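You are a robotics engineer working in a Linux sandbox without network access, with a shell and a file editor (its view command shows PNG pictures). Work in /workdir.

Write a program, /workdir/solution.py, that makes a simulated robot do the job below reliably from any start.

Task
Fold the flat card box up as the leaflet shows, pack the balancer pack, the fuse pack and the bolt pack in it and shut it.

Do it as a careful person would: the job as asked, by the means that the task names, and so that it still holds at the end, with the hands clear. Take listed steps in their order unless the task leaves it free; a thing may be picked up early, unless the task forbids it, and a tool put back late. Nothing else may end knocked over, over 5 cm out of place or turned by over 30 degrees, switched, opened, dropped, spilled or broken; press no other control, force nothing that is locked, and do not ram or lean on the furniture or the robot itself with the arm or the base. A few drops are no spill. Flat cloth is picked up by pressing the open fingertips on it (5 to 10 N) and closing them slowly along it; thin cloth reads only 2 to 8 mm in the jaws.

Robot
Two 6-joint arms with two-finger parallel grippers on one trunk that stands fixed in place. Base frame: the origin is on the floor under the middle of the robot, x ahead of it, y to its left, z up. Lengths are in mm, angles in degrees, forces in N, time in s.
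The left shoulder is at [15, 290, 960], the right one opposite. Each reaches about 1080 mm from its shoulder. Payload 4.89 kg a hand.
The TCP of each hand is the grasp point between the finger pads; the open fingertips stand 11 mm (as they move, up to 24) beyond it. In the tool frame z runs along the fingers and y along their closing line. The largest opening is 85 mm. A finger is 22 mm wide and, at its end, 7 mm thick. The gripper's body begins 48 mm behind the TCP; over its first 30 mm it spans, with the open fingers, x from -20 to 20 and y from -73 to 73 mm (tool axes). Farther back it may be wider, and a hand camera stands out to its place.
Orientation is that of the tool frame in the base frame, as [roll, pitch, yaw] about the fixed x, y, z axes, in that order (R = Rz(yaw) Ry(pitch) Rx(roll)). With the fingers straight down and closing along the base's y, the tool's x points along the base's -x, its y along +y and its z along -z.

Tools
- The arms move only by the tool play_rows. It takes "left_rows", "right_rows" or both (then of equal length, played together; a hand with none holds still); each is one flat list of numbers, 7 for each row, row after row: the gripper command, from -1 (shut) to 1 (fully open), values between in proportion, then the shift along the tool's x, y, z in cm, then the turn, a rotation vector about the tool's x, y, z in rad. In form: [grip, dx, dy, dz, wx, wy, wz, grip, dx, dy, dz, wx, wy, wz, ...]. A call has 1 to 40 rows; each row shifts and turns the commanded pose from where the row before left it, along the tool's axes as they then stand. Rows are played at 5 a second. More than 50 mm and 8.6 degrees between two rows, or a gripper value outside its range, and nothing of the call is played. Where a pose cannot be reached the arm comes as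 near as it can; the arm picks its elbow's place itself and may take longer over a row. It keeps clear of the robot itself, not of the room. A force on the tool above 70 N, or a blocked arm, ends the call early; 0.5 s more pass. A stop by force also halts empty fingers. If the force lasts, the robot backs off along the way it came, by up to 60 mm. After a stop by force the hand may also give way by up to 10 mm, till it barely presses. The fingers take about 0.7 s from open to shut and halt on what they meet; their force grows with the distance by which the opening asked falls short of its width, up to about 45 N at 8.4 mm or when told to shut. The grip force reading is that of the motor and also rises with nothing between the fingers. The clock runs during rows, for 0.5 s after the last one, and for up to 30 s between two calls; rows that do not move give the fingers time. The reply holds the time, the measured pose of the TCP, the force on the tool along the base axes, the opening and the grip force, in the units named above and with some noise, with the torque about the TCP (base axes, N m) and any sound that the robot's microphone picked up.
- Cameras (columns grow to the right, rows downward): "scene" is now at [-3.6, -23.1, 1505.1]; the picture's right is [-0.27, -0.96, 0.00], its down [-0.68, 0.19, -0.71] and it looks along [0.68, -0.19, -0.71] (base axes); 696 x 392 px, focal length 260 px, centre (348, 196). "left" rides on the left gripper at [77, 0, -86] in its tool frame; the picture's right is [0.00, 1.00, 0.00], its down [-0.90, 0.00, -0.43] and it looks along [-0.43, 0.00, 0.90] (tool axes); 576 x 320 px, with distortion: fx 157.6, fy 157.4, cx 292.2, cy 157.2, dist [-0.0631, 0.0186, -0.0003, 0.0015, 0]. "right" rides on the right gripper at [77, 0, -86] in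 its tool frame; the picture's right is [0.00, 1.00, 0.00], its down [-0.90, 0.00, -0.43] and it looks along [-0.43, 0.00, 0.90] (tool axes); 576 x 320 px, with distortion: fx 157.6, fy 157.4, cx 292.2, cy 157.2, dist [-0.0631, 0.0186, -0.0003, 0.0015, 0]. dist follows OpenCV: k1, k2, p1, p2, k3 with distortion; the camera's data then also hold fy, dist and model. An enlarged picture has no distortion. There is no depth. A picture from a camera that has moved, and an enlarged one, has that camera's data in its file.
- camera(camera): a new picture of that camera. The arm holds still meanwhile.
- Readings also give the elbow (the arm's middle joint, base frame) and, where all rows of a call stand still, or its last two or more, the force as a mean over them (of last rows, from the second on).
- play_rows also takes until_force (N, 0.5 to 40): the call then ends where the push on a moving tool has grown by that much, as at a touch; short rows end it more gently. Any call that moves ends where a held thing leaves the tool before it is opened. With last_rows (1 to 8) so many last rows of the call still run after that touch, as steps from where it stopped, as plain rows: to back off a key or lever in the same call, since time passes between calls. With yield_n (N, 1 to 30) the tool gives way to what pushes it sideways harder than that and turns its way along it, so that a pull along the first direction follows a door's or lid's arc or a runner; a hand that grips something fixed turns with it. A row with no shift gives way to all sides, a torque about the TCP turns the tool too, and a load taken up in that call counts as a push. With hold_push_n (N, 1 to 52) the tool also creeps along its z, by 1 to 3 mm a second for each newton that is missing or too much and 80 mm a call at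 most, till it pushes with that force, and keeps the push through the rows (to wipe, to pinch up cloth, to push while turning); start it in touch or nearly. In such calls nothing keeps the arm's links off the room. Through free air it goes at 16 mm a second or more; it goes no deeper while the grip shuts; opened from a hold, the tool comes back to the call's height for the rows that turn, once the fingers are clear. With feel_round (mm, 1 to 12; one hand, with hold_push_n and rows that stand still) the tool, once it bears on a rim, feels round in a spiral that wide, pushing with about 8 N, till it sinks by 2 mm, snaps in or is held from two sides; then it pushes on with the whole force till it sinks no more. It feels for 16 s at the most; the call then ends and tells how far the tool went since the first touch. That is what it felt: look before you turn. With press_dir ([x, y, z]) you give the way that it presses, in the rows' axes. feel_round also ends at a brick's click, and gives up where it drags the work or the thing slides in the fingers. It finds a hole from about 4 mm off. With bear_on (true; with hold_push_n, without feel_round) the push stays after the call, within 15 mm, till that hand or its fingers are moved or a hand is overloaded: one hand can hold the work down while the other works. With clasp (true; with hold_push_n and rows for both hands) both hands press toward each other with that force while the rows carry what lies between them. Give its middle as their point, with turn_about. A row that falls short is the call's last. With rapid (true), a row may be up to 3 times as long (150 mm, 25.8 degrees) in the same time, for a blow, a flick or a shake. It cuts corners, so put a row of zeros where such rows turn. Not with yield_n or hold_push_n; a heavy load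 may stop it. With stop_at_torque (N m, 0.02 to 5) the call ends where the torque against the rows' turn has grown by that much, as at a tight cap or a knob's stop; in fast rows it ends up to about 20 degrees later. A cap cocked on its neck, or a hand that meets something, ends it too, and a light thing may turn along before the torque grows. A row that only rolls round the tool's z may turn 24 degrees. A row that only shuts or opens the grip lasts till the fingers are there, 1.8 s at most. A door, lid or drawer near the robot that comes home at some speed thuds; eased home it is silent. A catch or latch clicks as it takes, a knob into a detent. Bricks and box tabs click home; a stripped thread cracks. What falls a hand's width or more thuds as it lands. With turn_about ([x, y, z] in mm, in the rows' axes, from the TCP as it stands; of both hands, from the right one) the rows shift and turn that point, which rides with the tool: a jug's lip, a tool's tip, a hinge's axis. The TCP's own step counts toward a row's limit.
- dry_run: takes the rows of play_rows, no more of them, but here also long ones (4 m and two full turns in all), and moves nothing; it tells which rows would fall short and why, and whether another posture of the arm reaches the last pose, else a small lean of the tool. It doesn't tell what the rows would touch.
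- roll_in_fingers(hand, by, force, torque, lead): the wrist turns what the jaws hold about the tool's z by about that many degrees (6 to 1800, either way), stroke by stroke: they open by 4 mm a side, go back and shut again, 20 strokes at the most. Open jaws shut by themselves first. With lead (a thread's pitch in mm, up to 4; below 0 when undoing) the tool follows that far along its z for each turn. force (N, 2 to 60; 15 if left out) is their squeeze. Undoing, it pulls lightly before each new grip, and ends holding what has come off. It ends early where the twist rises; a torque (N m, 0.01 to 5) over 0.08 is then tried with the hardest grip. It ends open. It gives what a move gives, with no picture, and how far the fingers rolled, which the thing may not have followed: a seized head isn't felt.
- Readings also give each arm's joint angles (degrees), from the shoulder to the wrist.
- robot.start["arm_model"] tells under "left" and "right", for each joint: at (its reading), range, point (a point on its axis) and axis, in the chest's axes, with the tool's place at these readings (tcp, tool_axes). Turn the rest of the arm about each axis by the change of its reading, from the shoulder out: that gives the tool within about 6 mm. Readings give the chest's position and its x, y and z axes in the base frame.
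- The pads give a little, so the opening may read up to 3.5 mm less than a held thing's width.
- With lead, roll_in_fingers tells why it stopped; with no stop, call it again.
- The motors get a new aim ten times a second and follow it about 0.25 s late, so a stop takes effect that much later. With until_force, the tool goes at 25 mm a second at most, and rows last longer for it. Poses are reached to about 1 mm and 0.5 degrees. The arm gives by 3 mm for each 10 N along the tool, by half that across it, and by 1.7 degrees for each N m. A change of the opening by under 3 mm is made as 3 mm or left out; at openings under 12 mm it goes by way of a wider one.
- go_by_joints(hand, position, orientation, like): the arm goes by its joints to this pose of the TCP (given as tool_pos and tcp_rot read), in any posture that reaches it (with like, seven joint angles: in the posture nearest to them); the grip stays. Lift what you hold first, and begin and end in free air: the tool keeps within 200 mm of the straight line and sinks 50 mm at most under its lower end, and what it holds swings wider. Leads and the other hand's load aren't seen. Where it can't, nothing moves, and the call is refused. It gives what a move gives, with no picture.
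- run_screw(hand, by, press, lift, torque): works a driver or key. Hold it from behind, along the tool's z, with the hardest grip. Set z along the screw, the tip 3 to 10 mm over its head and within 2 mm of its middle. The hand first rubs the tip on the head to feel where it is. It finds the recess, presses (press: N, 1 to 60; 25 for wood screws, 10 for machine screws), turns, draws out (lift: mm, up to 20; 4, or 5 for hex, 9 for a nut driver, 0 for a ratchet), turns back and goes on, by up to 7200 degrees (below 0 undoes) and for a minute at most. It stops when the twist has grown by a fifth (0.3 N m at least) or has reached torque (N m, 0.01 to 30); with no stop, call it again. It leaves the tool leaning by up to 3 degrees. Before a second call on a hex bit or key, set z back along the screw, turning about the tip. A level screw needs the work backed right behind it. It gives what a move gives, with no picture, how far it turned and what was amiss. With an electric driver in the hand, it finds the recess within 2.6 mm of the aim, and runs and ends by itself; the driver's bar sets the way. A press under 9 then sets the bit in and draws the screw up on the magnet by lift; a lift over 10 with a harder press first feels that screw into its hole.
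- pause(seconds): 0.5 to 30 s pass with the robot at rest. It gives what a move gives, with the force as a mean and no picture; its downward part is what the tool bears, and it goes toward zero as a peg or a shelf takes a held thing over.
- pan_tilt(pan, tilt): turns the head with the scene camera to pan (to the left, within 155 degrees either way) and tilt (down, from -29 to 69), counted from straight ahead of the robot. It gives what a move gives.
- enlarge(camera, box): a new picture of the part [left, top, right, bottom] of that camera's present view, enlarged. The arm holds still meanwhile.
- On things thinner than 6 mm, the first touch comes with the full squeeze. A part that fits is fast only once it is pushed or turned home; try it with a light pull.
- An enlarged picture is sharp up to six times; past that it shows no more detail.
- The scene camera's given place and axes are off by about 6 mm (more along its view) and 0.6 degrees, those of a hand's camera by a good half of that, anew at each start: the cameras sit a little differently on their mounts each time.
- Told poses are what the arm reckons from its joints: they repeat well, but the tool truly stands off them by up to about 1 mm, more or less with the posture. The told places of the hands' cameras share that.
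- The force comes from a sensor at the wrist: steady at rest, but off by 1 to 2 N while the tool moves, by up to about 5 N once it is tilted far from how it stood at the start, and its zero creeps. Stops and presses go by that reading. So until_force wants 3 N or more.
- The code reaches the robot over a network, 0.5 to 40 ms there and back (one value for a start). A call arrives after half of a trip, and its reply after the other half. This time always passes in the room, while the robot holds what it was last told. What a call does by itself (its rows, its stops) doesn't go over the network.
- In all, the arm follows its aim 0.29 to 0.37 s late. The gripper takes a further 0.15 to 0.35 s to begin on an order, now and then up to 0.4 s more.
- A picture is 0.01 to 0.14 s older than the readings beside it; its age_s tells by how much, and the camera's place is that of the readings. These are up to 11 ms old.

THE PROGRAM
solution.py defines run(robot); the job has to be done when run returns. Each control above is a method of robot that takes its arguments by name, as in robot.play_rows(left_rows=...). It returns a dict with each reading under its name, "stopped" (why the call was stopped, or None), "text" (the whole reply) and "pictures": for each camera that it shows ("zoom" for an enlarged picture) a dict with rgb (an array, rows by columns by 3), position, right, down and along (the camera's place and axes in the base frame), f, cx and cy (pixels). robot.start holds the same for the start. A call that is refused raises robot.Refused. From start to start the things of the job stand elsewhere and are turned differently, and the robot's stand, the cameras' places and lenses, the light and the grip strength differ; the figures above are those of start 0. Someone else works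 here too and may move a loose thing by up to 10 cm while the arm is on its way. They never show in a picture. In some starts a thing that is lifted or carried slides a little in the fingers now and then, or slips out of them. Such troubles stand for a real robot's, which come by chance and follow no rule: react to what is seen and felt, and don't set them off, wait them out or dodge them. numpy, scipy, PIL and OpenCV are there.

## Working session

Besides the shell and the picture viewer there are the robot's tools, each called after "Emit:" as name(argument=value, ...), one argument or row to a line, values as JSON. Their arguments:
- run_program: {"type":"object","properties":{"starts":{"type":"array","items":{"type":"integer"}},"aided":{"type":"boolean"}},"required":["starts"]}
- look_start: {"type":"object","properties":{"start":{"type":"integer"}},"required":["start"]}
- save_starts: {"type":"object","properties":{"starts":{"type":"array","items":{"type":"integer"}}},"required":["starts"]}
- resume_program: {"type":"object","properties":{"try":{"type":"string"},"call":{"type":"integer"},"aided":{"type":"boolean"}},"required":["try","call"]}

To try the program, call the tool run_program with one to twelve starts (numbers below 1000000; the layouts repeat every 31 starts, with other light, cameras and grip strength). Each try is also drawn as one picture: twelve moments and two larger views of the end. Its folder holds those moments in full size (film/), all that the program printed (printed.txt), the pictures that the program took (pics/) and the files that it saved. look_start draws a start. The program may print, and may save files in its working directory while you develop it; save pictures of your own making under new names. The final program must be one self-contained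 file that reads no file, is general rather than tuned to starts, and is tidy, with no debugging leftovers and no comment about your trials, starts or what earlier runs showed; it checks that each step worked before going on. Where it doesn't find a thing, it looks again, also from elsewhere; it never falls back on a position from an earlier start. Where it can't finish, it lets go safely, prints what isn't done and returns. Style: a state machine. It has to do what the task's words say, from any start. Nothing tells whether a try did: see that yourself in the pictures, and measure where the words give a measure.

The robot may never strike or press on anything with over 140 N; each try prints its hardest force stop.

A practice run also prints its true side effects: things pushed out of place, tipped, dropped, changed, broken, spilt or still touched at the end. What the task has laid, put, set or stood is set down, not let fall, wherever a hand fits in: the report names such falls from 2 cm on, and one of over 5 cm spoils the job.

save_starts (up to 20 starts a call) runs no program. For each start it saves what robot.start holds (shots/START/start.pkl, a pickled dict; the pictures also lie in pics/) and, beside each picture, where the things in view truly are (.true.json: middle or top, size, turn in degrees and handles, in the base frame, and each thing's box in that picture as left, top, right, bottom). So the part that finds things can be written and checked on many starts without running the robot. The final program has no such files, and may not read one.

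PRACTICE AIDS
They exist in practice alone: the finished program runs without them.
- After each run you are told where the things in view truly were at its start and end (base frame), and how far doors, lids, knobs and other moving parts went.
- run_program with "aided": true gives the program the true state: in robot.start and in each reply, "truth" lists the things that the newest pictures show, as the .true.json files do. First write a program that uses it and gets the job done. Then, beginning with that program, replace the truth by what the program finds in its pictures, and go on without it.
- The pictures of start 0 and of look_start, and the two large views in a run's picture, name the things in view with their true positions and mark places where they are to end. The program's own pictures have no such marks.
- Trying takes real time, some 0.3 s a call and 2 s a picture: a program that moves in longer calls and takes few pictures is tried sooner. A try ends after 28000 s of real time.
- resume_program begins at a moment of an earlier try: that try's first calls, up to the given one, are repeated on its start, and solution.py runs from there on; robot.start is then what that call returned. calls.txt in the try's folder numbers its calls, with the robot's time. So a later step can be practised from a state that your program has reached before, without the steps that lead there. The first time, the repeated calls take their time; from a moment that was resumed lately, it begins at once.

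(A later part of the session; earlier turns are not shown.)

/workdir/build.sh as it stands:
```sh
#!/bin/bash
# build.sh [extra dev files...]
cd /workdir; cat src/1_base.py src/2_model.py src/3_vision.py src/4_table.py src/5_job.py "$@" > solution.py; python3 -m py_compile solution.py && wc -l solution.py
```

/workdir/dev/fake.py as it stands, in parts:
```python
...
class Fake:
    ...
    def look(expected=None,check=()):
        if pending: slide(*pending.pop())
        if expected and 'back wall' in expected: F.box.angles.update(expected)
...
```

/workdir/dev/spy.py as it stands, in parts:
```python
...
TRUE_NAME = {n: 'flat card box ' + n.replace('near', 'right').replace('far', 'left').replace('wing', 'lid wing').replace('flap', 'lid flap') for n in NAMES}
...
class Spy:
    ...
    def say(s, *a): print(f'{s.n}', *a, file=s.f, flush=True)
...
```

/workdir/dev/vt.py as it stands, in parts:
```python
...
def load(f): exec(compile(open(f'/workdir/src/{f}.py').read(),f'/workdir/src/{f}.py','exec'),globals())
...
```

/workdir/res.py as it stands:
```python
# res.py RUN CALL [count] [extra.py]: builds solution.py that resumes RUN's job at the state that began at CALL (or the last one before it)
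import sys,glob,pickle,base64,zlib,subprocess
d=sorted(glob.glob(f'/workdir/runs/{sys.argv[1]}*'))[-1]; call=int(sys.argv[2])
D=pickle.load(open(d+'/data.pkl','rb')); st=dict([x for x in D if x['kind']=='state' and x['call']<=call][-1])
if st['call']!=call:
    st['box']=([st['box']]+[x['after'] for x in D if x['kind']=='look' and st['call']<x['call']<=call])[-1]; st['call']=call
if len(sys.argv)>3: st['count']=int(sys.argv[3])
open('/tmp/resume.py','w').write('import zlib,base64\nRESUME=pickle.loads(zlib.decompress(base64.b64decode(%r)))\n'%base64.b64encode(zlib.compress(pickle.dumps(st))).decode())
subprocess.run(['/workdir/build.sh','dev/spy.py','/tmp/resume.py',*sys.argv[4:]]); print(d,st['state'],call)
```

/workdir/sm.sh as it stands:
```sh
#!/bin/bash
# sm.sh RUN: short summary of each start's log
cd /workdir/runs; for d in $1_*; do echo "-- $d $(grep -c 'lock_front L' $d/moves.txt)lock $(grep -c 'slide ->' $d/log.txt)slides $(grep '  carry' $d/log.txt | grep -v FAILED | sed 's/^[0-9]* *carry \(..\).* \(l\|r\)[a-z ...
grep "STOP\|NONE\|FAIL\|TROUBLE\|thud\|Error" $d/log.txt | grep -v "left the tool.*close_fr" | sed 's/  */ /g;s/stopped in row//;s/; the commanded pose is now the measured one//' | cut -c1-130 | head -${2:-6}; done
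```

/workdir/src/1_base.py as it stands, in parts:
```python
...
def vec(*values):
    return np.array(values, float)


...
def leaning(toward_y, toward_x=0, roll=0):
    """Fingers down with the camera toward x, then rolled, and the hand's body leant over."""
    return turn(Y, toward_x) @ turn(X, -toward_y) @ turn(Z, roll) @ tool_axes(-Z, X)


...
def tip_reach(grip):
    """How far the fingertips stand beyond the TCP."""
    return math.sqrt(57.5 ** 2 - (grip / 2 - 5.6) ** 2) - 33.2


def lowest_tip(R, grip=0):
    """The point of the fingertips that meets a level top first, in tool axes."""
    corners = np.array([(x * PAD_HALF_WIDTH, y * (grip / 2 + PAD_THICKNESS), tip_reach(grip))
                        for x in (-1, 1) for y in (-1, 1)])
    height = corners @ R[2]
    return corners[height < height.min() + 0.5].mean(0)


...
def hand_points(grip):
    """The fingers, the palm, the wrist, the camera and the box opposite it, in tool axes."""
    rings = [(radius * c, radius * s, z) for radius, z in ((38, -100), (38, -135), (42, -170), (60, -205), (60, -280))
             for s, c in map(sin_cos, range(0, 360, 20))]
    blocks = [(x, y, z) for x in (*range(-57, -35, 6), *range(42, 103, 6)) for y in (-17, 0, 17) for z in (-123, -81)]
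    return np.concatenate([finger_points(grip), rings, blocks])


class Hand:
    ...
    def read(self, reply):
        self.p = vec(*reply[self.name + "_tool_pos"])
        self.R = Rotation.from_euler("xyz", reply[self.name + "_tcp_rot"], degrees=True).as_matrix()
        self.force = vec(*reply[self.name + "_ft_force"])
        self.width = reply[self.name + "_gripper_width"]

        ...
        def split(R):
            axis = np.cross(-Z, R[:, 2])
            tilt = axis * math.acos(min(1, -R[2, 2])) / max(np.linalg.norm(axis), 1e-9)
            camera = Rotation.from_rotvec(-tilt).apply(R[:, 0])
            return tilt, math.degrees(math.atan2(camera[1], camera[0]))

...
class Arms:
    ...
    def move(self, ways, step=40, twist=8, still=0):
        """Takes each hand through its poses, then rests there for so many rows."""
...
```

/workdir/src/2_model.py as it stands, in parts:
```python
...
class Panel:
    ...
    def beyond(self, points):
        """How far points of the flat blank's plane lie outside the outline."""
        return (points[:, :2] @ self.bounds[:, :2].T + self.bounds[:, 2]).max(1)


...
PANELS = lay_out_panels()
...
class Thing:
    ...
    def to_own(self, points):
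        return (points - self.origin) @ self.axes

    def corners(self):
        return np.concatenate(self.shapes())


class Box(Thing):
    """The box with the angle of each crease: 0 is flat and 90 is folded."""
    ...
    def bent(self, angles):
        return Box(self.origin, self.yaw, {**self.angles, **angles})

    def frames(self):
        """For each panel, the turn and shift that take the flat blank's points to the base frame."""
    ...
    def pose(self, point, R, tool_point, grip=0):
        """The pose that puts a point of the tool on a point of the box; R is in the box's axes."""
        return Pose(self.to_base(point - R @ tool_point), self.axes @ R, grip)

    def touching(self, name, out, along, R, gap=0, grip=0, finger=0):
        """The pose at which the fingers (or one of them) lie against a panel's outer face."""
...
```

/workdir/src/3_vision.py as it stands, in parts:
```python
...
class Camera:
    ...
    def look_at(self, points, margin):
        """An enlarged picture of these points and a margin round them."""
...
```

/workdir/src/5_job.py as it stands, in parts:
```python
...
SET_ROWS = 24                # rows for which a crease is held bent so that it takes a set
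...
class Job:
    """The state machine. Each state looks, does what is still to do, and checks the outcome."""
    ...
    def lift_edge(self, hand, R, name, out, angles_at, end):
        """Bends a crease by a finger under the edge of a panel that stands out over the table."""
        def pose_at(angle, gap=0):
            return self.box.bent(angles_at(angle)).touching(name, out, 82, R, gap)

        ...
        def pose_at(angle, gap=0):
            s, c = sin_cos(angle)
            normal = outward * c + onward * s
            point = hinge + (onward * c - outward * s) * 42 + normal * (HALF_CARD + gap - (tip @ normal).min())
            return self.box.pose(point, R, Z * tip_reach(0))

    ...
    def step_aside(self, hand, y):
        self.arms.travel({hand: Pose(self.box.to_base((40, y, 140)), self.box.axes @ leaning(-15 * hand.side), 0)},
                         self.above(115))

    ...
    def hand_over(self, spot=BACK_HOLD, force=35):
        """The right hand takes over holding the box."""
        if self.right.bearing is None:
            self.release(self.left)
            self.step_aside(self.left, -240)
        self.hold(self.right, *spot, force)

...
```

Emit:
run_program(
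  starts=[32,40,44,50],
  aided=true,
)

```text
start 32: the program ran to its end; ended at 820 s after 371 calls; force stops 1, the hardest at 70 N; side effects: none; picture: runs/061_start32/film.png
truly, at the start (base frame, mm): flat card box middle [820.0, -302.0, 741.0], turned 153.0 degrees; balancer pack middle [1019.0, -111.0, 749.0], turned 92.0 degrees; flat card box inside top [819.0, -303.0, 743.0], turned 153.0 degrees; fuse pack middle [878.0, -76.0, 748.0], turned 11.0 degrees; bolt pack middle [815.0, -11.0, 748.0], turned -5.0 degrees; flat card box right lid wing middle [632.0, -433.0, 741.0], turned to 0.0 degrees (shut 90.0, open 0.0); flat card box lid middle [730.0, -479.0, 741.0], turned to -0.0 degrees (shut 90.0, open 0.0); flat card box right back ear middle [668.0, -337.0, 741.0], turned to 0.0 degrees (shut 90.0, open 0.0); flat card box lid flap middle [688.0, -561.0, 741.0], turned to 0.0 degrees (shut 90.0, open 0.0); flat card box back wall middle [774.0, -393.0, 741.0], turned to -0.0 degrees (shut 90.0, open 0.0); flat card box right side middle [713.0, -248.0, 741.0], turned to -0.0 degrees (shut 90.0, open 0.0); flat card box left lid wing middle [825.0, -531.0, 741.0], turned to 0.0 degrees (shut 90.0, open 0.0); flat card box left back ear middle [881.0, -445.0, 741.0], turned to 0.0 degrees (shut 90.0, open 0.0); folded red t-shirt middle [890.0, 203.0, 771.0], turned -89.0 degrees; flat card box right front ear middle [759.0, -159.0, 741.0], turned to -0.0 degrees (shut 90.0, open 0.0); flat card box left side middle [926.0, -356.0, 741.0], turned to -0.0 degrees (shut 90.0, open 0.0)
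truly, at the end (base frame, mm): flat card box middle [765.0, -170.0, 741.0], turned 179.0 degrees; balancer pack middle [766.0, -173.0, 752.0], turned -91.0 degrees; flat card box inside top [765.0, -172.0, 743.0], turned 179.0 degrees; fuse pack middle [713.0, -172.0, 751.0], turned 89.0 degrees; bolt pack middle [817.0, -173.0, 751.0], turned -91.0 degrees
truly, parts that move: flat card box right lid wing turns from 90 (shut) to 0 (open) degrees: 0 at the start, 0 to 159.3 on the way, 92.6 at the end; flat card box lid turns from 90 (shut) to 0 (open) degrees: -0 at the start, -0.5 to 92.6 on the way, 92.6 at the end; flat card box right back ear turns from 90 (shut) to 0 (open) degrees: 0 at the start, -40.5 to 165 on the way, 93.4 at the end; flat card box lid flap turns from 90 (shut) to 0 (open) degrees: 0 at the start, 0 to 110.5 on the way, 87.2 at the end; flat card box back wall turns from 90 (shut) to 0 (open) degrees: -0 at the start, -0.3 to 90.6 on the way, 88.2 at the end; flat card box right side turns from 90 (shut) to 0 (open) degrees: -0 at the start, -0 to 150.4 on the way, 89.6 at the end; flat card box left lid wing turns from 90 (shut) to 0 (open) degrees: 0 at the start, 0 to 157.5 on the way, 92.1 at the end; flat card box left back ear turns from 90 (shut) to 0 (open) degrees: 0 at the start, -47.1 to 163.9 on the way, 93.4 at the end
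Could not raise the front wall: stopped in row 14 (right hand): the force on the tool passed its limit at 70 N (the readings are from after the stop); the commanded pose is now the measured one
The box is folded, packed and shut.

start 40: the program ran to its end; ended at 590 s after 275 calls; force stops 0; side effects: none; picture: runs/061_start40/film.png
truly, at the start (base frame, mm): flat card box middle [741.0, -273.0, 741.0], turned -177.0 degrees; balancer pack middle [1004.0, 16.0, 749.0], turned 147.0 degrees; flat card box inside top [741.0, -275.0, 743.0], turned -177.0 degrees; fuse pack middle [975.0, -87.0, 748.0], turned -7.0 degrees; bolt pack middle [786.0, 66.0, 748.0], turned -43.0 degrees; flat card box right back ear middle [628.0, -380.0, 741.0], turned to 0.0 degrees (shut 90.0, open 0.0); flat card box right side middle [622.0, -280.0, 741.0], turned to -0.0 degrees (shut 90.0, open 0.0); flat card box right lid wing middle [646.0, -481.0, 741.0], turned to 0.0 degrees (shut 90.0, open 0.0); flat card box back wall middle [747.0, -375.0, 741.0], turned to -0.0 degrees (shut 90.0, open 0.0); flat card box right front ear middle [616.0, -181.0, 741.0], turned to -0.0 degrees (shut 90.0, open 0.0); flat card box lid middle [753.0, -471.0, 741.0], turned to -0.0 degrees (shut 90.0, open 0.0); folded red t-shirt middle [840.0, 253.0, 771.0], turned -89.0 degrees; flat card box front wall middle [735.0, -172.0, 741.0], turned to -0.0 degrees (shut 90.0, open 0.0); folded red t-shirt middle [844.0, 246.0, 750.0], turned -91.0 degrees; flat card box wall top middle [733.0, -141.0, 741.0], turned to -0.0 degrees (shut 90.0, open 0.0); flat card box lid flap middle [759.0, -563.0, 741.0], turned to 0.0 degrees (shut 90.0, open 0.0)
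truly, at the end (base frame, mm): flat card box middle [689.0, -286.0, 742.0], turned -178.0 degrees; balancer pack middle [703.0, 24.0, 749.0], turned 146.0 degrees; flat card box inside top [689.0, -287.0, 743.0], turned -178.0 degrees; fuse pack middle [681.0, 106.0, 748.0], turned -8.0 degrees; bolt pack middle [786.0, 66.0, 748.0], turned -43.0 degrees; flat card box right lid wing middle [590.0, -492.0, 742.0], turned to 0.1 degrees (shut 90.0, open 0.0); flat card box right back ear middle [629.0, -356.0, 770.0], turned to 96.2 degrees (shut 90.0, open 0.0); flat card box right side middle [597.0, -290.0, 769.0], turned to 88.3 degrees (shut 90.0, open 0.0); flat card box lid middle [697.0, -484.0, 742.0], turned to -0.0 degrees (shut 90.0, open 0.0); flat card box lid flap middle [701.0, -576.0, 742.0], turned to 0.1 degrees (shut 90.0, open 0.0); flat card box back wall middle [693.0, -387.0, 742.0], turned to 0.0 degrees (shut 90.0, open 0.0); folded red t-shirt middle [840.0, 253.0, 771.0], turned -89.0 degrees; folded red t-shirt middle [844.0, 246.0, 750.0], turned -91.0 degrees
truly, parts that move: flat card box right back ear turns from 90 (shut) to 0 (open) degrees: 0 at the start, -39.7 to 164.5 on the way, 96.2 at the end; flat card box right side turns from 90 (shut) to 0 (open) degrees: -0 at the start, -0 to 150.7 on the way, 88.3 at the end; flat card box right lid wing turns from 90 (shut) to 0 (open) degrees: 0 at the start, 0 to 0.1 on the way, 0.1 at the end; flat card box back wall turns from 90 (shut) to 0 (open) degrees: -0 at the start, -0.2 to 0.1 on the way, 0 at the end; flat card box right front ear turns from 90 (shut) to 0 (open) degrees: -0 at the start, -43.9 to 145.5 on the way, 86 at the end; flat card box lid turns from 90 (shut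) to 0 (open) degrees: -0 at the start, -0.1 to 0.2 on the way, -0 at the end; flat card box front wall turns from 90 (shut) to 0 (open) degrees: -0 at the start, -0.2 to 90.7 on the way, 52 at the end; flat card box wall top turns from 90 (shut) to 0 (open) degrees: -0 at the start, -0.5 to 103 on the way, 59.3 at the end
Could not roll the front wall over and lock it: the front wall does not roll over
Could not roll the front wall over and lock it: the front wall does not roll over
Could not roll the front wall over and lock it: the front wall does not roll over
Could not roll the front wall over and lock it: the front wall does not roll over
Not done: roll the front wall over and lock it; slide the tray along the edge; fold the lid's wings and flap; raise the back wall; pack the three packs; shut the lid

start 44: the program ran to its end; ended at 799 s after 357 calls; force stops 0; side effects: none; picture: runs/061_start44/film.png
truly, at the start (base frame, mm): flat card box middle [836.0, -356.0, 741.0], turned -168.0 degrees; balancer pack middle [965.0, -103.0, 749.0], turned 28.0 degrees; flat card box inside top [836.0, -357.0, 743.0], turned -168.0 degrees; fuse pack middle [857.0, -70.0, 748.0], turned -169.0 degrees; bolt pack middle [750.0, -41.0, 748.0], turned -113.0 degrees; flat card box right back ear middle [740.0, -478.0, 741.0], turned to 0.0 degrees (shut 90.0, open 0.0); flat card box right side middle [719.0, -380.0, 741.0], turned to -0.0 degrees (shut 90.0, open 0.0); flat card box right lid wing middle [772.0, -575.0, 741.0], turned to 0.0 degrees (shut 90.0, open 0.0); flat card box right front ear middle [699.0, -282.0, 741.0], turned to -0.0 degrees (shut 90.0, open 0.0); flat card box back wall middle [857.0, -455.0, 741.0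], turned to -0.0 degrees (shut 90.0, open 0.0); flat card box lid middle [877.0, -550.0, 741.0], turned to -0.0 degrees (shut 90.0, open 0.0); flat card box front wall middle [815.0, -256.0, 741.0], turned to -0.0 degrees (shut 90.0, open 0.0)
truly, at the end (base frame, mm): flat card box middle [770.0, -163.0, 741.0], turned 180.0 degrees; balancer pack middle [771.0, -166.0, 752.0], turned 90.0 degrees; flat card box inside top [770.0, -165.0, 743.0], turned 180.0 degrees; fuse pack middle [718.0, -165.0, 751.0], turned -90.0 degrees; bolt pack middle [824.0, -165.0, 751.0], turned 89.0 degrees
truly, parts that move: flat card box right back ear turns from 90 (shut) to 0 (open) degrees: 0 at the start, -39.7 to 158.9 on the way, 92.3 at the end; flat card box right side turns from 90 (shut) to 0 (open) degrees: -0 at the start, -0 to 150.5 on the way, 89.4 at the end; flat card box right lid wing turns from 90 (shut) to 0 (open) degrees: 0 at the start, 0 to 169.5 on the way, 99.2 at the end; flat card box right front ear turns from 90 (shut) to 0 (open) degrees: -0 at the start, -43.3 to 145.7 on the way, 89.6 at the end; flat card box back wall turns from 90 (shut) to 0 (open) degrees: -0 at the start, -0.2 to 90.6 on the way, 88 at the end; flat card box lid turns from 90 (shut) to 0 (open) degrees: -0 at the start, -0.5 to 92.7 on the way, 92.7 at the end; flat card box front wall turns from 90 (shut) to 0 (open) degrees: -0 at the start, -0.2 to 90.8 on the way, 89.5 at the end; flat card box left lid wing turns from 90 (shut) to 0 (open) degrees: 0 at the start, 0 to 155.6 on the way, 90.9 at the end
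The box is folded, packed and shut.

start 50: the program ran to its end; ended at 894 s after 406 calls; force stops 0; side effects: none; picture: runs/061_start50/film.png
truly, at the start (base frame, mm): flat card box middle [827.0, -224.0, 741.0], turned 145.0 degrees; balancer pack middle [830.0, 72.0, 749.0], turned -86.0 degrees; flat card box inside top [826.0, -226.0, 743.0], turned 145.0 degrees; fuse pack middle [730.0, -1.0, 748.0], turned -105.0 degrees; bolt pack middle [970.0, -20.0, 748.0], turned -82.0 degrees; flat card box right lid wing middle [623.0, -327.0, 741.0], turned to 0.0 degrees (shut 90.0, open 0.0); flat card box right back ear middle [672.0, -238.0, 741.0], turned to 0.0 degrees (shut 90.0, open 0.0); flat card box lid middle [713.0, -387.0, 741.0], turned to -0.0 degrees (shut 90.0, open 0.0); flat card box lid flap middle [661.0, -462.0, 741.0], turned to 0.0 degrees (shut 90.0, open 0.0); flat card box back wall middle [769.0, -308.0, 741.0], turned to -0.0 degrees (shut 90.0, open 0.0); flat card box right side middle [730.0, -156.0, 741.0], turned to -0.0 degrees (shut 90.0, open 0.0); flat card box left lid wing middle [800.0, -451.0, 741.0], turned to 0.0 degrees (shut 90.0, open 0.0); flat card box left back ear middle [867.0, -374.0, 741.0], turned to 0.0 degrees (shut 90.0, open 0.0); flat card box right front ear middle [787.0, -74.0, 741.0], turned to -0.0 degrees (shut 90.0, open 0.0); flat card box left side middle [925.0, -293.0, 741.0], turned to -0.0 degrees (shut 90.0, open 0.0); folded red t-shirt middle [890.0, 253.0, 771.0], turned -89.0 degrees
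truly, at the end (base frame, mm): flat card box middle [766.0, -158.0, 741.0], turned 179.0 degrees; balancer pack middle [767.0, -160.0, 752.0], turned -91.0 degrees; flat card box inside top [766.0, -159.0, 743.0], turned 179.0 degrees; fuse pack middle [713.0, -160.0, 751.0], turned 89.0 degrees
truly, parts that move: flat card box right lid wing turns from 90 (shut) to 0 (open) degrees: 0 at the start, 0 to 168.4 on the way, 98.2 at the end; flat card box right back ear turns from 90 (shut) to 0 (open) degrees: 0 at the start, -40.1 to 161.7 on the way, 92.7 at the end; flat card box lid turns from 90 (shut) to 0 (open) degrees: -0 at the start, -0.5 to 92.5 on the way, 92.5 at the end; flat card box lid flap turns from 90 (shut) to 0 (open) degrees: 0 at the start, 0 to 110.6 on the way, 87.4 at the end; flat card box back wall turns from 90 (shut) to 0 (open) degrees: -0 at the start, -0.7 to 90.6 on the way, 88.1 at the end; flat card box right side turns from 90 (shut) to 0 (open) degrees: -0 at the start, -0 to 150.6 on the way, 89.5 at the end; flat card box left lid wing turns from 90 (shut) to 0 (open) degrees: 0 at the start, 0 to 157.5 on the way, 92.1 at the end; flat card box left back ear turns from 90 (shut) to 0 (open) degrees: 0 at the start, -47.1 to 164.7 on the way, 92.5 at the end
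Could not roll the front wall over and lock it: the tabs did not click home
The box is folded, packed and shut.
```

```bash
cd /workdir && ./sm.sh 061 | cut -c1-220; grep -h "draw_out" runs/061_*/log.txt runs/061_*/moves.txt | cut -c1-200
```

```text
-- 061_start32 3lock 4slides fu:r2,0,24 bo:l0,0,24 ba:r1,25,24 ba:l2,34,9 fu:l1,0,24 bo:r1,0,24 
196 STOP  14 (right hand): the force on the tool passed its limit at 70 N (the readings are from after the stop); the commanded po
196 TROUBLE  14 (right hand): the force on the tool passed its limit at 70 N (the readings are from after the stop) @ 
-- 061_start40 0lock 1slides ba:l0,34,24 fu:r0,25,24 
194 TROUBLE the front wall does not roll over @ 
219 TROUBLE the front wall does not roll over @ 
244 TROUBLE the front wall does not roll over @ 
269 TROUBLE the front wall does not roll over @ 
-- 061_start44 3lock 3slides fu:r2,0,24 bo:r2,8,24 ba:r2,15,24 ba:r0,8,9 fu:l1,0,24 bo:r3,15,24 
-- 061_start50 22lock 4slides fu:l1,0,24 bo:r1,25,24 ba:l0,8,24 fu:l1,0,24 bo:r1,8,24 
233 TROUBLE the tabs did not click home @ 
```

```bash
cd /workdir && for r in 061_start32 061_start40 060_start40 061_start50; do echo "-- $r"; sed -n '/== check that/,/== slide the tray/p' runs/$r/log.txt | sed 's/  */ /g' | cut -c1-135 | sed -n '2p;/far front ear in/,$p' | head -24; done; awk '$1>=190 && $1<=200' runs/061_start32/moves.txt | sed 's/  */ /g'| cut -c1-160
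```

```text
-- 061_start32
102 look [ 725.3 -232.9] 179.5 err [-0.7 -0.9] -0.5 s0.99
134 == fold the far front ear in t=274
137 look [ 726.1 -232.8] 178.6 err [-0.9 -0.8] -0.4 s0.99
148 look [ 724.8 -233.4] 178.2 err [-1.2 -1.4] 0.2 s0.99 ffe 84(84)
148 == fold the near front ear in t=309
152 look [ 725. -233.1] 178.2 err [-1. -1.1] 0.2 s0.99
163 look [ 727.2 -233.6] 178.4 err [-0.8 -0.6] -0.6 s0.98 nfe 85(86)
163 == crease the top of the front wall t=347
166 look [ 727. -233.7] 178.4 err [-1. -0.7] -0.6 s0.98
175 look [ 728.2 -233.2] 178.3 err [-0.8 -0.2] -0.7 s0.82 iw 26(21) fw -1(-0)
178 look [ 728. -233.5] 178.3 err [-1. -0.5] -0.7 s0.98
188 look [ 730.4 -233.8] 178.4 err [-0.6 -0.8] -0.6 s0.88 iw 79(73) fw -1(0)
188 == raise the front wall t=402
191 look [ 730.4 -234.5] 178.3 err [-0.6 -0.5] -0.7 s0.99 iw 79(73)
196 STOP stopped in row 14 (right hand): the force on the tool passed its limit at 70 N (the readings are from after the stop); the com
196 TROUBLE stopped in row 14 (right hand): the force on the tool passed its limit at 70 N (the readings are from after the stop); the 
203 look [ 731.7 -237.2] 179.3 err [-0.3 -1.2] -0.7 s0.99 fw 37
203 == raise the front wall t=432
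203 == roll the front wall over and lock it t=432
205 look [ 732. -237.] 179.2 err [-0. -1.] -0.8 s0.95 fw 35 wt 21 iw 90
208 look [ 732.1 -237. ] 179.2 err [ 0.1 -1. ] -0.8 s0.95 wt 21(5) iw 90(73)
215 STOP stopped in row 8 (left hand): the held thing left the tool; the commanded pose is now the measured one close_front/roll_front
225 heard click, click close_front/lock_front
231 look [ 734.9 -238.8] 179.2 err [-0.1 -0.8] -0.8 s0.97 fw 89(90) wt 100(83) iw 87
-- 061_start40
82 look [ 676. -277.7] 181.6 err [ 0. -0.7] 0.6 s0.99
114 == fold the far front ear in t=233
117 look [ 678.6 -277.5] 181.9 err [-0.4 -1.5] -0.1 s0.98 ffe -11(-27)
128 look [ 677.1 -278.5] 181.3 err [ 0.1 -1.5] 0.3 s0.98 ffe 84(85)
128 == fold the near front ear in t=268
132 look [ 677. -278.2] 181.2 err [ 0. -1.2] 0.2 s0.99
143 look [ 678.6 -278.7] 181.3 err [ 0.6 -0.7] 0.3 s0.99 nfe 84(85)
143 == crease the top of the front wall t=304
146 look [ 678.7 -279.1] 181.3 err [-0.3 -1.1] 0.3 s0.99
155 look [ 680.1 -278.8] 181.3 err [ 0.1 -0.8] 0.3 s0.84 iw 23(17) fw -0(-0)
158 look [ 680.5 -279.9] 181.2 err [ 0.5 -0.9] 0.2 s0.98
168 look [ 682.2 -280.2] 181.3 err [ 0.2 -1.2] 0.3 s0.91 iw 84(20) fw -1(0) wt 0(58)
168 == raise the front wall t=358
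171 look [ 682. -280.6] 181.3 err [ 0. -0.6] 0.3 s0.99 wt 0(58) iw 83(20)
180 look [ 683. -281.4] 181.5 err [-0. -1.4] 0.5 s0.99 fw 49(45) wt 0(58) iw 78(19)
180 == roll the front wall over and lock it t=384
182 look [ 683.4 -281.4] 181.5 err [ 0.4 -1.4] 0.5 s0.99 fw 44(45) wt 38(58) iw 44(19)
194 TROUBLE the front wall does not roll over @ 
200 == roll the front wall over and lock it t=428
202 look [ 683.9 -282. ] 181.6 err [-0.1 -1. ] 0.6 s0.98 fw 51 wt 29 iw 73
205 look [ 684. -282.] 181.6 err [ 0. -1.] 0.6 s0.98 wt 29(59) iw 73(34)
219 TROUBLE the front wall does not roll over @ 
225 == roll the front wall over and lock it t=482
227 look [ 686.4 -283.5] 182.0 err [ 0.4 -0.5] -0.0 s0.98 fw 52 wt 28 iw 75
-- 060_start40
52 look [ 674.9 -277.7] 181.3 err [-0.1 -1.7] 0.3 s0.99
84 == fold the far front ear in t=178
87 look [ 676.1 -278.1] 180.9 err [ 0.1 -1.1] -0.1 s0.97 ffe -10(-27)
98 look [ 674.2 -278.8] 180.3 err [ 0.2 -0.8] 0.3 s0.99 ffe 83(84)
98 == fold the near front ear in t=213
102 look [ 674.4 -278.8] 180.3 err [ 0.4 -0.8] 0.3 s0.99
113 look [ 676.2 -279.4] 180.4 err [ 0.2 -1.4] 0.4 s0.99 nfe 85(86)
113 == crease the top of the front wall t=249
116 look [ 676.1 -279.6] 180.4 err [ 0.1 -1.6] 0.4 s0.98
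125 look [ 676.5 -279. ] 180.5 err [-0.5 -1. ] 0.5 s0.82 iw 25(20) fw -0(-0)
128 look [ 677. -280.1] 180.3 err [ 0. -1.1] 0.3 s0.98
138 look [ 679. -280.4] 180.5 err [-0. -0.4] 0.5 s0.89 iw 81(35) fw -0(0) wt 0(43)
138 == raise the front wall t=303
141 look [ 679.2 -280.8] 180.5 err [ 0.2 -0.8] 0.5 s0.99 wt 0(43) iw 81(35)
150 look [ 680.5 -282. ] 180.6 err [-0.5 -1. ] 0.6 s0.99 fw 49(45) wt 0(43) iw 76(35)
150 == roll the front wall over and lock it t=330
152 look [ 680.5 -281.9] 180.6 err [-0.5 -0.9] 0.6 s0.98 fw 45(45) wt 36(43) iw 42(35)
164 heard click, click close_front/lock_front
170 look [ 681.6 -283.6] 180.6 err [-0.4 -0.6] 0.6 s0.94 fw 89(90) wt 98(88) iw 94
170 == slide the tray along the edge t=368
-- 061_start50
89 look [ 726.5 -232. ] 178.5 err [-0.5 0. ] 0.5 s0.99
121 == fold the far front ear in t=251
124 look [ 726.7 -232. ] 177.4 err [-0.3 0. ] 0.4 s0.99
135 look [ 725.2 -232.5] 176.9 err [ 0.2 -0.5] -0.1 s0.99 ffe 83(84)
135 == fold the near front ear in t=287
139 look [ 725.5 -232.4] 176.9 err [-0.5 -0.4] -0.1 s0.99
150 look [ 727.4 -232.9] 177.1 err [-0.6 0.1] 0.1 s0.97 nfe 85(86)
150 == crease the top of the front wall t=324
153 look [ 727.3 -233.2] 177.1 err [ 0.3 -0.2] 0.1 s0.98
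162 look [ 728.5 -232.8] 177.0 err [0.5 0.2] 0.0 s0.83 iw 25(20) fw -1(-0)
165 look [ 728.5 -233.4] 177.0 err [ 0.5 -0.4] -0.0 s0.99
175 look [ 730.6 -233.8] 177.0 err [0.6 0.2] 0.0 s0.91 iw 82(34) fw -1(0) wt 0(45)
175 == raise the front wall t=380
178 look [ 730.8 -234.6] 177.0 err [-0.2 -0.6] 0.0 s0.99 wt 0(45) iw 81(34)
187 look [ 732.2 -235.1] 176.9 err [ 0.2 -0.1] -0.1 s0.96 fw 50(45) wt 0(45) iw 75(34)
187 == roll the front wall over and lock it t=406
189 look [ 732.2 -234.9] 176.9 err [0.2 0.1] -0.1 s0.96 fw 47(45) wt 33(45) iw 45(34)
194 STOP stopped in row 8 (left hand): the held thing left the tool; the commanded pose is now the measured one close_front/roll_front
196 STOP stopped in row 7 (left hand): the held thing left the tool; the commanded pose is now the measured one close_front/roll_front
233 TROUBLE the tabs did not click home @ 
239 == roll the front wall over and lock it t=513
241 look [ 736. -237.6] 177.3 err [ 0. -0.6] 0.3 s0.99 fw 51 wt 49 iw 62
244 look [ 735.9 -237.6] 177.2 err [-0.1 -0.6] 0.2 s0.99
250 STOP stopped in row 2 (left hand): the held thing left the tool; the commanded pose is now the measured one close_front/roll_front
190 hand_over/hold/travel L [696 8 879] w0.0 F[ 1 0 -1] R* [ 729 -293 853] w0.0 F[ 3 -3 -1] 
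192 hand_over/hold/press_on L [696 8 879] w0.0 F[1 0 0] R* [ 729 -294 765] w0.0 F[ 3 -3 -1] 
193 hold/press_on/bear L [695 8 880] w0.0 F[ 1 -1 0] R* [ 729 -295 764] w0.0 F[-5 -1 31] 
194 raise_front_wall/lift_edge/travel L* [ 608 -109 726] w0.0 F[ 1 -3 0] R [ 729 -295 764] w0.0 F[-3 -1 35] 
195 raise_front_wall/lift_edge L* [ 635 -109 727] w0.0 F[ 1 -3 -1] R [ 729 -295 764] w0.0 F[-4 -2 36] 
196 raise_front_wall/lift_edge/crease L* [ 636 -128 794] w0.0 F[ 0 0 -1] R [ 731 -296 764] w0.0 F[ 3 -5 2] stopped in row 14 (right hand): the force on the tool
197 let_go/lift L* [ 636 -130 884] w0.0 F[ 1 -2 -1] R [ 731 -295 764] w0.0 F[ 4 -5 2] 
198 let_go/lift L [ 636 -129 884] w0.0 F[ 1 -2 -1] R* [ 730 -295 853] w0.0 F[ 3 -4 -2] 
199 let_go/stand_clear/go L* [ 479 299 1001] w0.0 F[ 0 -2 0] R [ 730 -295 853] w0.0 F[ 3 -3 -1] 
200 stand_clear/go/travel L* [ 479 299 1001] w0.0 F[ 0 -1 0] R [ 730 -295 853] w0.0 F[ 4 -3 -1] 
```

```bash
cd /workdir; for d in runs/056_* runs/059_* runs/06*; do echo -n "${d:5:3}/${d:14} "; sed -n '/== crease the top/,/== raise the front/p' $d/log.txt | grep -o "iw [0-9]*([0-9]*) fw.*" | sed 's/ fw [-0-9]*([-0-9]*)//' | paste -sd'|' | tr -d '\n'; echo " lock $(grep -c 'lock_front L' $d/moves.txt)"; done
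```

```text
056/0 iw 26(22)|iw 79(75) lock 3
056/12 iw 26(23)|iw 79(72) lock 3
056/13 iw 27(22)|iw 76(72) lock 3
056/19 iw 25(19)|iw 82(37) wt 0(42) lock 1
056/8 iw 25(20)|iw 81(71) wt 0(8) lock 3
059/34 iw 28(23)|iw 79(75) lock 3
059/37 iw 26(21)|iw 80(71) wt 0(8) lock 3
059/42 iw 27(22)|iw 80(73) lock 3
059/45 iw 0(23)|iw 0(26)|iw 0(27)|iw 0(27) lock 0
059/46 iw 27(23)|iw 77(73) lock 3
059/47 iw 25(20)|iw 79(72) wt 0(6) lock 3
059/48 iw 25(22)|iw 78(72) lock 3
059/49 iw 25(20)|iw 79(72) wt 0(7) lock 3
060/31 iw 27(23)|iw 79(75) lock 3
060/32 iw 25(20)|iw 80(65) wt 0(14) lock 3
060/33 iw 26(21)|iw 79(72) wt 0(7) lock 3
060/35 iw 28(24)|iw 79(75) lock 3
060/36 iw 26(21)|iw 79(71) wt 0(7) lock 3
060/38 iw 25(20)|iw 79(70) wt 0(8) lock 3
060/39 iw 27(22)|iw 81(74) lock 3
060/40 iw 25(20)|iw 81(35) wt 0(43) lock 1
060/41 iw 25(20)|iw 77(72) lock 3
060/45 iw 26(23)|iw 77(74) lock 3
061/32 iw 26(21)|iw 79(73) lock 3
061/40 iw 23(17)|iw 84(20) wt 0(58) lock 0
061/44 iw 26(20)|iw 79(69) wt 0(9) lock 3
061/50 iw 25(20)|iw 82(34) wt 0(45) lock 22
```

```bash
cd /workdir; python3 - <<'E'
exec(open('/workdir/dev/vt.py').read()); load('4_table'); load('5_job')
from scipy.spatial import cKDTree
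b=Box(vec(700,-250,740),180)
for y,angs in ((-134,(0,60,70,80,90,100,110)),(-86,(120,146))):
    R=leaning(44); h=b.pose(vec(0,y,3),R,lowest_tip(R)); H=h.p+hand_points(0)@h.R.T
    for a in angs:
        bb=b.bent({'inner wall':a}); l=bb.touching('inner wall',38,82,leaning(-20,48)); L=l.p+hand_points(0)@l.R.T
        Rr,sh=bb.frames()['inner wall']; fl=(H-sh)@Rr; c=np.maximum(PANELS['inner wall'].beyond(fl),abs(fl[:,2]-1.5)-1.5).min()
        print(y,a,'hands',round(cKDTree(H).query(L)[0].min(),1),'iw-holder',round(c,1),'tip',b.to_own(l.p+l.R[:,2]*tip_reach(0)))
E
for r in 061_start40:147:154 060_start35:100:135; do IFS=: read d a b <<< $r; grep "crease_inner_wall\|press_on" runs/$d/moves.txt | awk -v a=$a -v b=$b '$1>=a && $1<=b' | sed 's/  */ /g'| cut -c1-150 | tail -7; done
```

```text
-134 0 hands 73.8 iw-holder 2.1 tip [  82.   -174.1   -21.78]
-134 60 hands 72.4 iw-holder -0.7 tip [  82.   -170.44   25.55]
-134 70 hands 72.0 iw-holder -1.1 tip [  82.   -164.12   31.74]
-134 80 hands 66.5 iw-holder -1.4 tip [  82.   -156.3    36.52]
-134 90 hands 58.1 iw-holder -1.4 tip [  82.   -147.37   39.5 ]
-134 100 hands 49.6 iw-holder -1.5 tip [  82.   -137.92   40.41]
-134 110 hands 41.9 iw-holder -1.3 tip [  82.   -128.76   39.27]
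-86 120 hands 74.8 iw-holder 17.3 tip [  82.   -121.94   37.2 ]
-86 146 hands 68.1 iw-holder -1.3 tip [  82.   -109.23   29.61]
148 hold/press_on/bear L [630 -39 880] w0.0 F[1 0 1] R* [ 676 -158 763] w0.0 F[-10 1 39] 
149 crease_inner_wall/lift_edge/travel L* [547 -99 731] w0.0 F[2 0 2] R [ 676 -158 763] w0.0 F[-12 2 46] 
150 crease_inner_wall/lift_edge L* [576 -98 730] w0.0 F[2 0 2] R [ 676 -158 763] w0.0 F[-12 2 46] 
151 crease_inner_wall/lift_edge/crease L* [ 575 -102 778] w0.0 F[-2 2 -4] R [ 677 -159 763] w0.0 F[-9 1 45] 
152 crease_inner_wall/lift_edge/crease L* [576 -94 753] w0.0 F[2 0 2] R [ 677 -159 763] w0.0 F[-9 2 46] 
153 crease_inner_wall/lift_edge L* [533 -95 823] w0.0 F[2 0 2] R [ 677 -159 763] w0.0 F[-8 1 45] 
154 crease_inner_wall/step_aside/travel L* [633 -40 880] w0.0 F[0 0 0] R [ 677 -159 763] w0.0 F[-9 2 45] 
128 hold/press_on/bear L [643 -35 880] w0.0 F[1 0 0] R* [ 681 -154 762] w0.0 F[-9 1 40] 
129 crease_inner_wall/lift_edge/travel L* [555 -90 731] w0.0 F[ 2 -1 -1] R [ 681 -154 762] w0.0 F[-10 2 45] 
130 crease_inner_wall/lift_edge L* [584 -91 730] w0.0 F[ 1 -1 -1] R [ 681 -154 762] w0.0 F[-10 2 45] 
131 crease_inner_wall/lift_edge/crease L* [583 -94 777] w0.0 F[-2 2 -8] R [ 682 -155 762] w0.0 F[-8 0 44] 
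132 crease_inner_wall/lift_edge/crease L* [584 -86 752] w0.0 F[ 2 -1 -1] R [ 682 -155 762] w0.0 F[-8 0 44] 
133 crease_inner_wall/lift_edge L* [542 -85 822] w0.0 F[ 1 -1 -1] R [ 682 -155 762] w0.0 F[-6 0 44] 
134 crease_inner_wall/step_aside/travel L* [645 -36 879] w0.0 F[ 1 0 -1] R [ 682 -155 762] w0.0 F[-7 0 44] 
```

```bash
cd /workdir && python3 - <<'E'
import pickle,glob,re,numpy as np
rows=[]
for d in sorted(glob.glob('runs/05[69]_*')+glob.glob('runs/06*')):
    D=pickle.load(open(d+'/data.pkl','rb')); c0=[x for x in D if x['kind']=='state' and x['state'].startswith('crease')][0]['call']
    L=[x for x in D if x['kind']=='look' and x['call']>c0][:4]
    M=[l for l in open(d+'/moves.txt') if 'crease_inner_wall/lift_edge/crease' in l or 'crease_inner_wall/lift_edge L' in l]
    g=lambda l:[np.array(v.split(),float) for v in re.findall(r'\[([^\]]*)\]',l)]
    a,b=g(M[0]),g(M[1]); T=L[1]['T']['flat card box']; ty=T['centre'][1]
    rows.append((L[1]['true']['inner wall'],d[5:8]+'/'+d[14:],'y',round(-(b[2][1]+12-ty),1),'x',b[2][0]-T['centre'][0],'F',b[1]-a[1],b[3],'wt1',L[1]['true'].get('wall top'),'wt2',L[3]['true'].get('wall top')))
for r in sorted(rows,key=lambda r:r[0]): print(*r)
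E
```

```text
17.2 061/40 y -131.0 x -3.0 F [-4.  2. -6.] [-9.  1. 45.] wt1 4.0 wt2 58.5
19.4 056/19 y -132.0 x 6.0 F [-3.  3. -6.] [-7.  0. 45.] wt1 2.0 wt2 41.6
19.5 061/50 y -133.0 x 7.0 F [-2.  3. -6.] [-9.  0. 45.] wt1 2.0 wt2 44.7
19.6 060/32 y -132.0 x 1.0 F [-4.  2. -6.] [-6. -5. 44.] wt1 2.1 wt2 13.6
19.6 060/41 y -132.0 x -1.0 F [-3.  2. -6.] [-10.  -1.  44.] wt1 2.1 wt2 3.6
19.8 060/40 y -131.0 x -1.0 F [-2.  2. -7.] [-8.  0. 45.] wt1 3.4 wt2 43.2
19.9 056/8 y -132.0 x 5.0 F [-3.  1. -6.] [-9.  1. 43.] wt1 2.0 wt2 7.8
20.4 059/47 y -133.0 x 5.0 F [-4.  2. -7.] [-10.   2.  44.] wt1 2.0 wt2 6.2
20.4 059/49 y -133.0 x 5.0 F [-2.  2. -6.] [-12.   1.  45.] wt1 2.1 wt2 6.6
20.4 060/38 y -132.0 x 6.0 F [-4.  3. -6.] [-6. -2. 44.] wt1 2.0 wt2 8.4
20.4 061/44 y -131.0 x 3.0 F [-3.  3. -6.] [-10.   0.  44.] wt1 2.1 wt2 8.7
20.7 060/36 y -133.0 x 0.0 F [-3.  3. -6.] [-10.  -1.  45.] wt1 2.0 wt2 7.2
20.7 061/32 y -132.0 x 3.0 F [-4.  2. -5.] [-6. -6. 44.] wt1 2.0 wt2 5.1
20.8 059/37 y -132.0 x 0.0 F [-4.  2. -6.] [-8. -2. 45.] wt1 1.9 wt2 7.5
21.1 060/33 y -132.0 x -1.0 F [-4.  2. -7.] [-7. -1. 45.] wt1 2.0 wt2 6.9
21.5 059/48 y -132.0 x 4.0 F [-4.  3. -7.] [-10.  -4.  46.] wt1 1.9 wt2 6.0
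21.7 056/13 y -132.0 x 2.0 F [-3.  2. -6.] [-6. -3. 43.] wt1 2.0 wt2 3.0
21.8 059/42 y -132.0 x 4.0 F [-3.  2. -7.] [-12.   1.  44.] wt1 2.0 wt2 5.6
22.2 056/0 y -133.0 x -1.0 F [-2.  3. -8.] [-11.  -2.  45.] wt1 2.1 wt2 3.6
22.3 060/39 y -131.0 x 3.0 F [-3.  3. -8.] [-9. -2. 45.] wt1 2.0 wt2 5.7
22.6 056/12 y -133.0 x 2.0 F [-5.  2. -6.] [-10.   0.  45.] wt1 1.9 wt2 5.7
22.7 059/46 y -132.0 x 0.0 F [-4.  2. -8.] [-8. -2. 44.] wt1 2.0 wt2 3.4
22.7 060/31 y -133.0 x 8.0 F [-2.  1. -6.] [-10.  -2.  46.] wt1 2.0 wt2 2.8
22.9 060/45 y -133.0 x 1.0 F [-4.  2. -7.] [-12.   0.  47.] wt1 2.0 wt2 2.4
23.2 059/34 y -132.0 x 6.0 F [-3.  3. -7.] [-10.  -2.  44.] wt1 2.0 wt2 3.1
23.2 059/45 y -132.0 x 0.0 F [-3.  3. -7.] [-11.   0.  43.] wt1 2.0 wt2 2.0
23.6 060/35 y -132.0 x 4.0 F [-3.  3. -7.] [-8.  0. 44.] wt1 2.0 wt2 2.6
```

```bash
cd /workdir && cat > /tmp/x1.py <<'E'
def crease_inner_wall(self):
    S=self.robot
    def tell(tag):
        self.scene.look_at(self.box.corners(),20); S.say(tag,[S.T.get(TRUE_NAME[n],{}).get('now') for n in ('front wall','wall top','inner wall')],self.left.force,self.right.force,self.right.p)
    def crease(hand,pose_at,start,end,back_to):
        for a0,a1 in zip([0,.6*end,.8*end],[.6*end,.8*end,end]):
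            self.arms.move({hand:[pose_at(a) for a in np.linspace(a0,a1,int((a1-a0)/8)+2)]},step=12,still=SET_ROWS if a1==end else 1); tell(f'at {a1:.0f}')
        self.arms.move({hand:[pose_at(a) for a in np.linspace(end,back_to,int((end-back_to)/8)+2)]})
    self.crease=crease
    for y,lean,bend,least in ((-135,44,80,15),(-86,44,146,65)):
        self.hand_over((vec(0,y,3),leaning(lean)),45)
        self.lift_edge(self.left,leaning(-20,48),"inner wall",38,lambda a:{"inner wall":a},bend)
        self.step_aside(self.left,-240)
        self.look({"inner wall":least+15,"front wall":1},["inner wall"])
Job.crease_inner_wall=crease_inner_wall
E
python3 res.py 061_start40 143 1 /tmp/x1.py
```

```text
1870 solution.py
/workdir/runs/061_start40 crease the top of the front wall 143
```

Emit:
resume_program(
  try="061_start40",
  call=143,
  aided=true,
)

```text
start 40: the program ran to its end; ended at 363 s after 37 calls; force stops 0; side effects: spares box front is still touched; picture: runs/062_start40/film.png
truly, at the start (base frame, mm): flat card box middle [741.0, -273.0, 741.0], turned -177.0 degrees; balancer pack middle [1004.0, 16.0, 749.0], turned 147.0 degrees; flat card box inside top [741.0, -275.0, 743.0], turned -177.0 degrees; fuse pack middle [975.0, -87.0, 748.0], turned -7.0 degrees; bolt pack middle [786.0, 66.0, 748.0], turned -43.0 degrees; flat card box right back ear middle [628.0, -380.0, 741.0], turned to 0.0 degrees (shut 90.0, open 0.0); flat card box right side middle [622.0, -280.0, 741.0], turned to -0.0 degrees (shut 90.0, open 0.0); flat card box right lid wing middle [646.0, -481.0, 741.0], turned to 0.0 degrees (shut 90.0, open 0.0); flat card box back wall middle [747.0, -375.0, 741.0], turned to -0.0 degrees (shut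 90.0, open 0.0); flat card box right front ear middle [616.0, -181.0, 741.0], turned to -0.0 degrees (shut 90.0, open 0.0); flat card box lid middle [753.0, -471.0, 741.0], turned to -0.0 degrees (shut 90.0, open 0.0); folded red t-shirt middle [840.0, 253.0, 771.0], turned -89.0 degrees; flat card box front wall middle [735.0, -172.0, 741.0], turned to -0.0 degrees (shut 90.0, open 0.0); folded red t-shirt middle [844.0, 246.0, 750.0], turned -91.0 degrees; flat card box wall top middle [733.0, -141.0, 741.0], turned to -0.0 degrees (shut 90.0, open 0.0); flat card box lid flap middle [759.0, -563.0, 741.0], turned to 0.0 degrees (shut 90.0, open 0.0)
truly, at the end (base frame, mm): flat card box middle [682.0, -279.0, 742.0], turned -179.0 degrees; balancer pack middle [703.0, 24.0, 749.0], turned 146.0 degrees; flat card box inside top [682.0, -281.0, 743.0], turned -179.0 degrees; fuse pack middle [681.0, 106.0, 748.0], turned -8.0 degrees; bolt pack middle [786.0, 66.0, 748.0], turned -43.0 degrees; flat card box front wall middle [680.0, -177.0, 741.0], turned to 0.1 degrees (shut 90.0, open 0.0); flat card box left front ear middle [743.0, -204.0, 769.0], turned to 84.8 degrees (shut 90.0, open 0.0); flat card box wall top middle [679.0, -146.0, 742.0], turned to 1.3 degrees (shut 90.0, open 0.0); flat card box right front ear middle [617.0, -207.0, 770.0], turned to 84.8 degrees (shut 90.0, open 0.0); flat card box inner wall middle [679.0, -137.0, 768.0], turned to 74.8 degrees (shut 90.0, open 0.0); flat card box left side middle [774.0, -277.0, 769.0], turned to 89.7 degrees (shut 90.0, open 0.0); flat card box right side middle [590.0, -281.0, 769.0], turned to 88.3 degrees (shut 90.0, open 0.0); flat card box left back ear middle [746.0, -345.0, 769.0],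 turned to 95.9 degrees (shut 90.0, open 0.0); flat card box right back ear middle [621.0, -348.0, 770.0], turned to 96.3 degrees (shut 90.0, open 0.0); flat card box back wall middle [685.0, -381.0, 742.0], turned to -0.1 degrees (shut 90.0, open 0.0); flat card box lid middle [687.0, -477.0, 742.0], turned to 0.0 degrees (shut 90.0, open 0.0)
truly, parts that move: flat card box right back ear turns from 90 (shut) to 0 (open) degrees: 0 at the start, -39.7 to 164.5 on the way, 96.3 at the end; flat card box right side turns from 90 (shut) to 0 (open) degrees: -0 at the start, -0 to 150.7 on the way, 88.3 at the end; flat card box right lid wing turns from 90 (shut) to 0 (open) degrees: 0 at the start, 0 to 0.1 on the way, 0.1 at the end; flat card box back wall turns from 90 (shut) to 0 (open) degrees: -0 at the start, -0.2 to -0 on the way, -0.1 at the end; flat card box right front ear turns from 90 (shut) to 0 (open) degrees: -0 at the start, -43.9 to 145.5 on the way, 84.8 at the end; flat card box lid turns from 90 (shut) to 0 (open) degrees: -0 at the start, -0 to 0.2 on the way, 0 at the end; flat card box front wall turns from 90 (shut) to 0 (open) degrees: -0 at the start, -0.2 to 1.4 on the way, 0.1 at the end; flat card box wall top turns from 90 (shut) to 0 (open) degrees: -0 at the start, -0.5 to 12.3 on the way, 1.3 at the end
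The box is folded, packed and shut.
```

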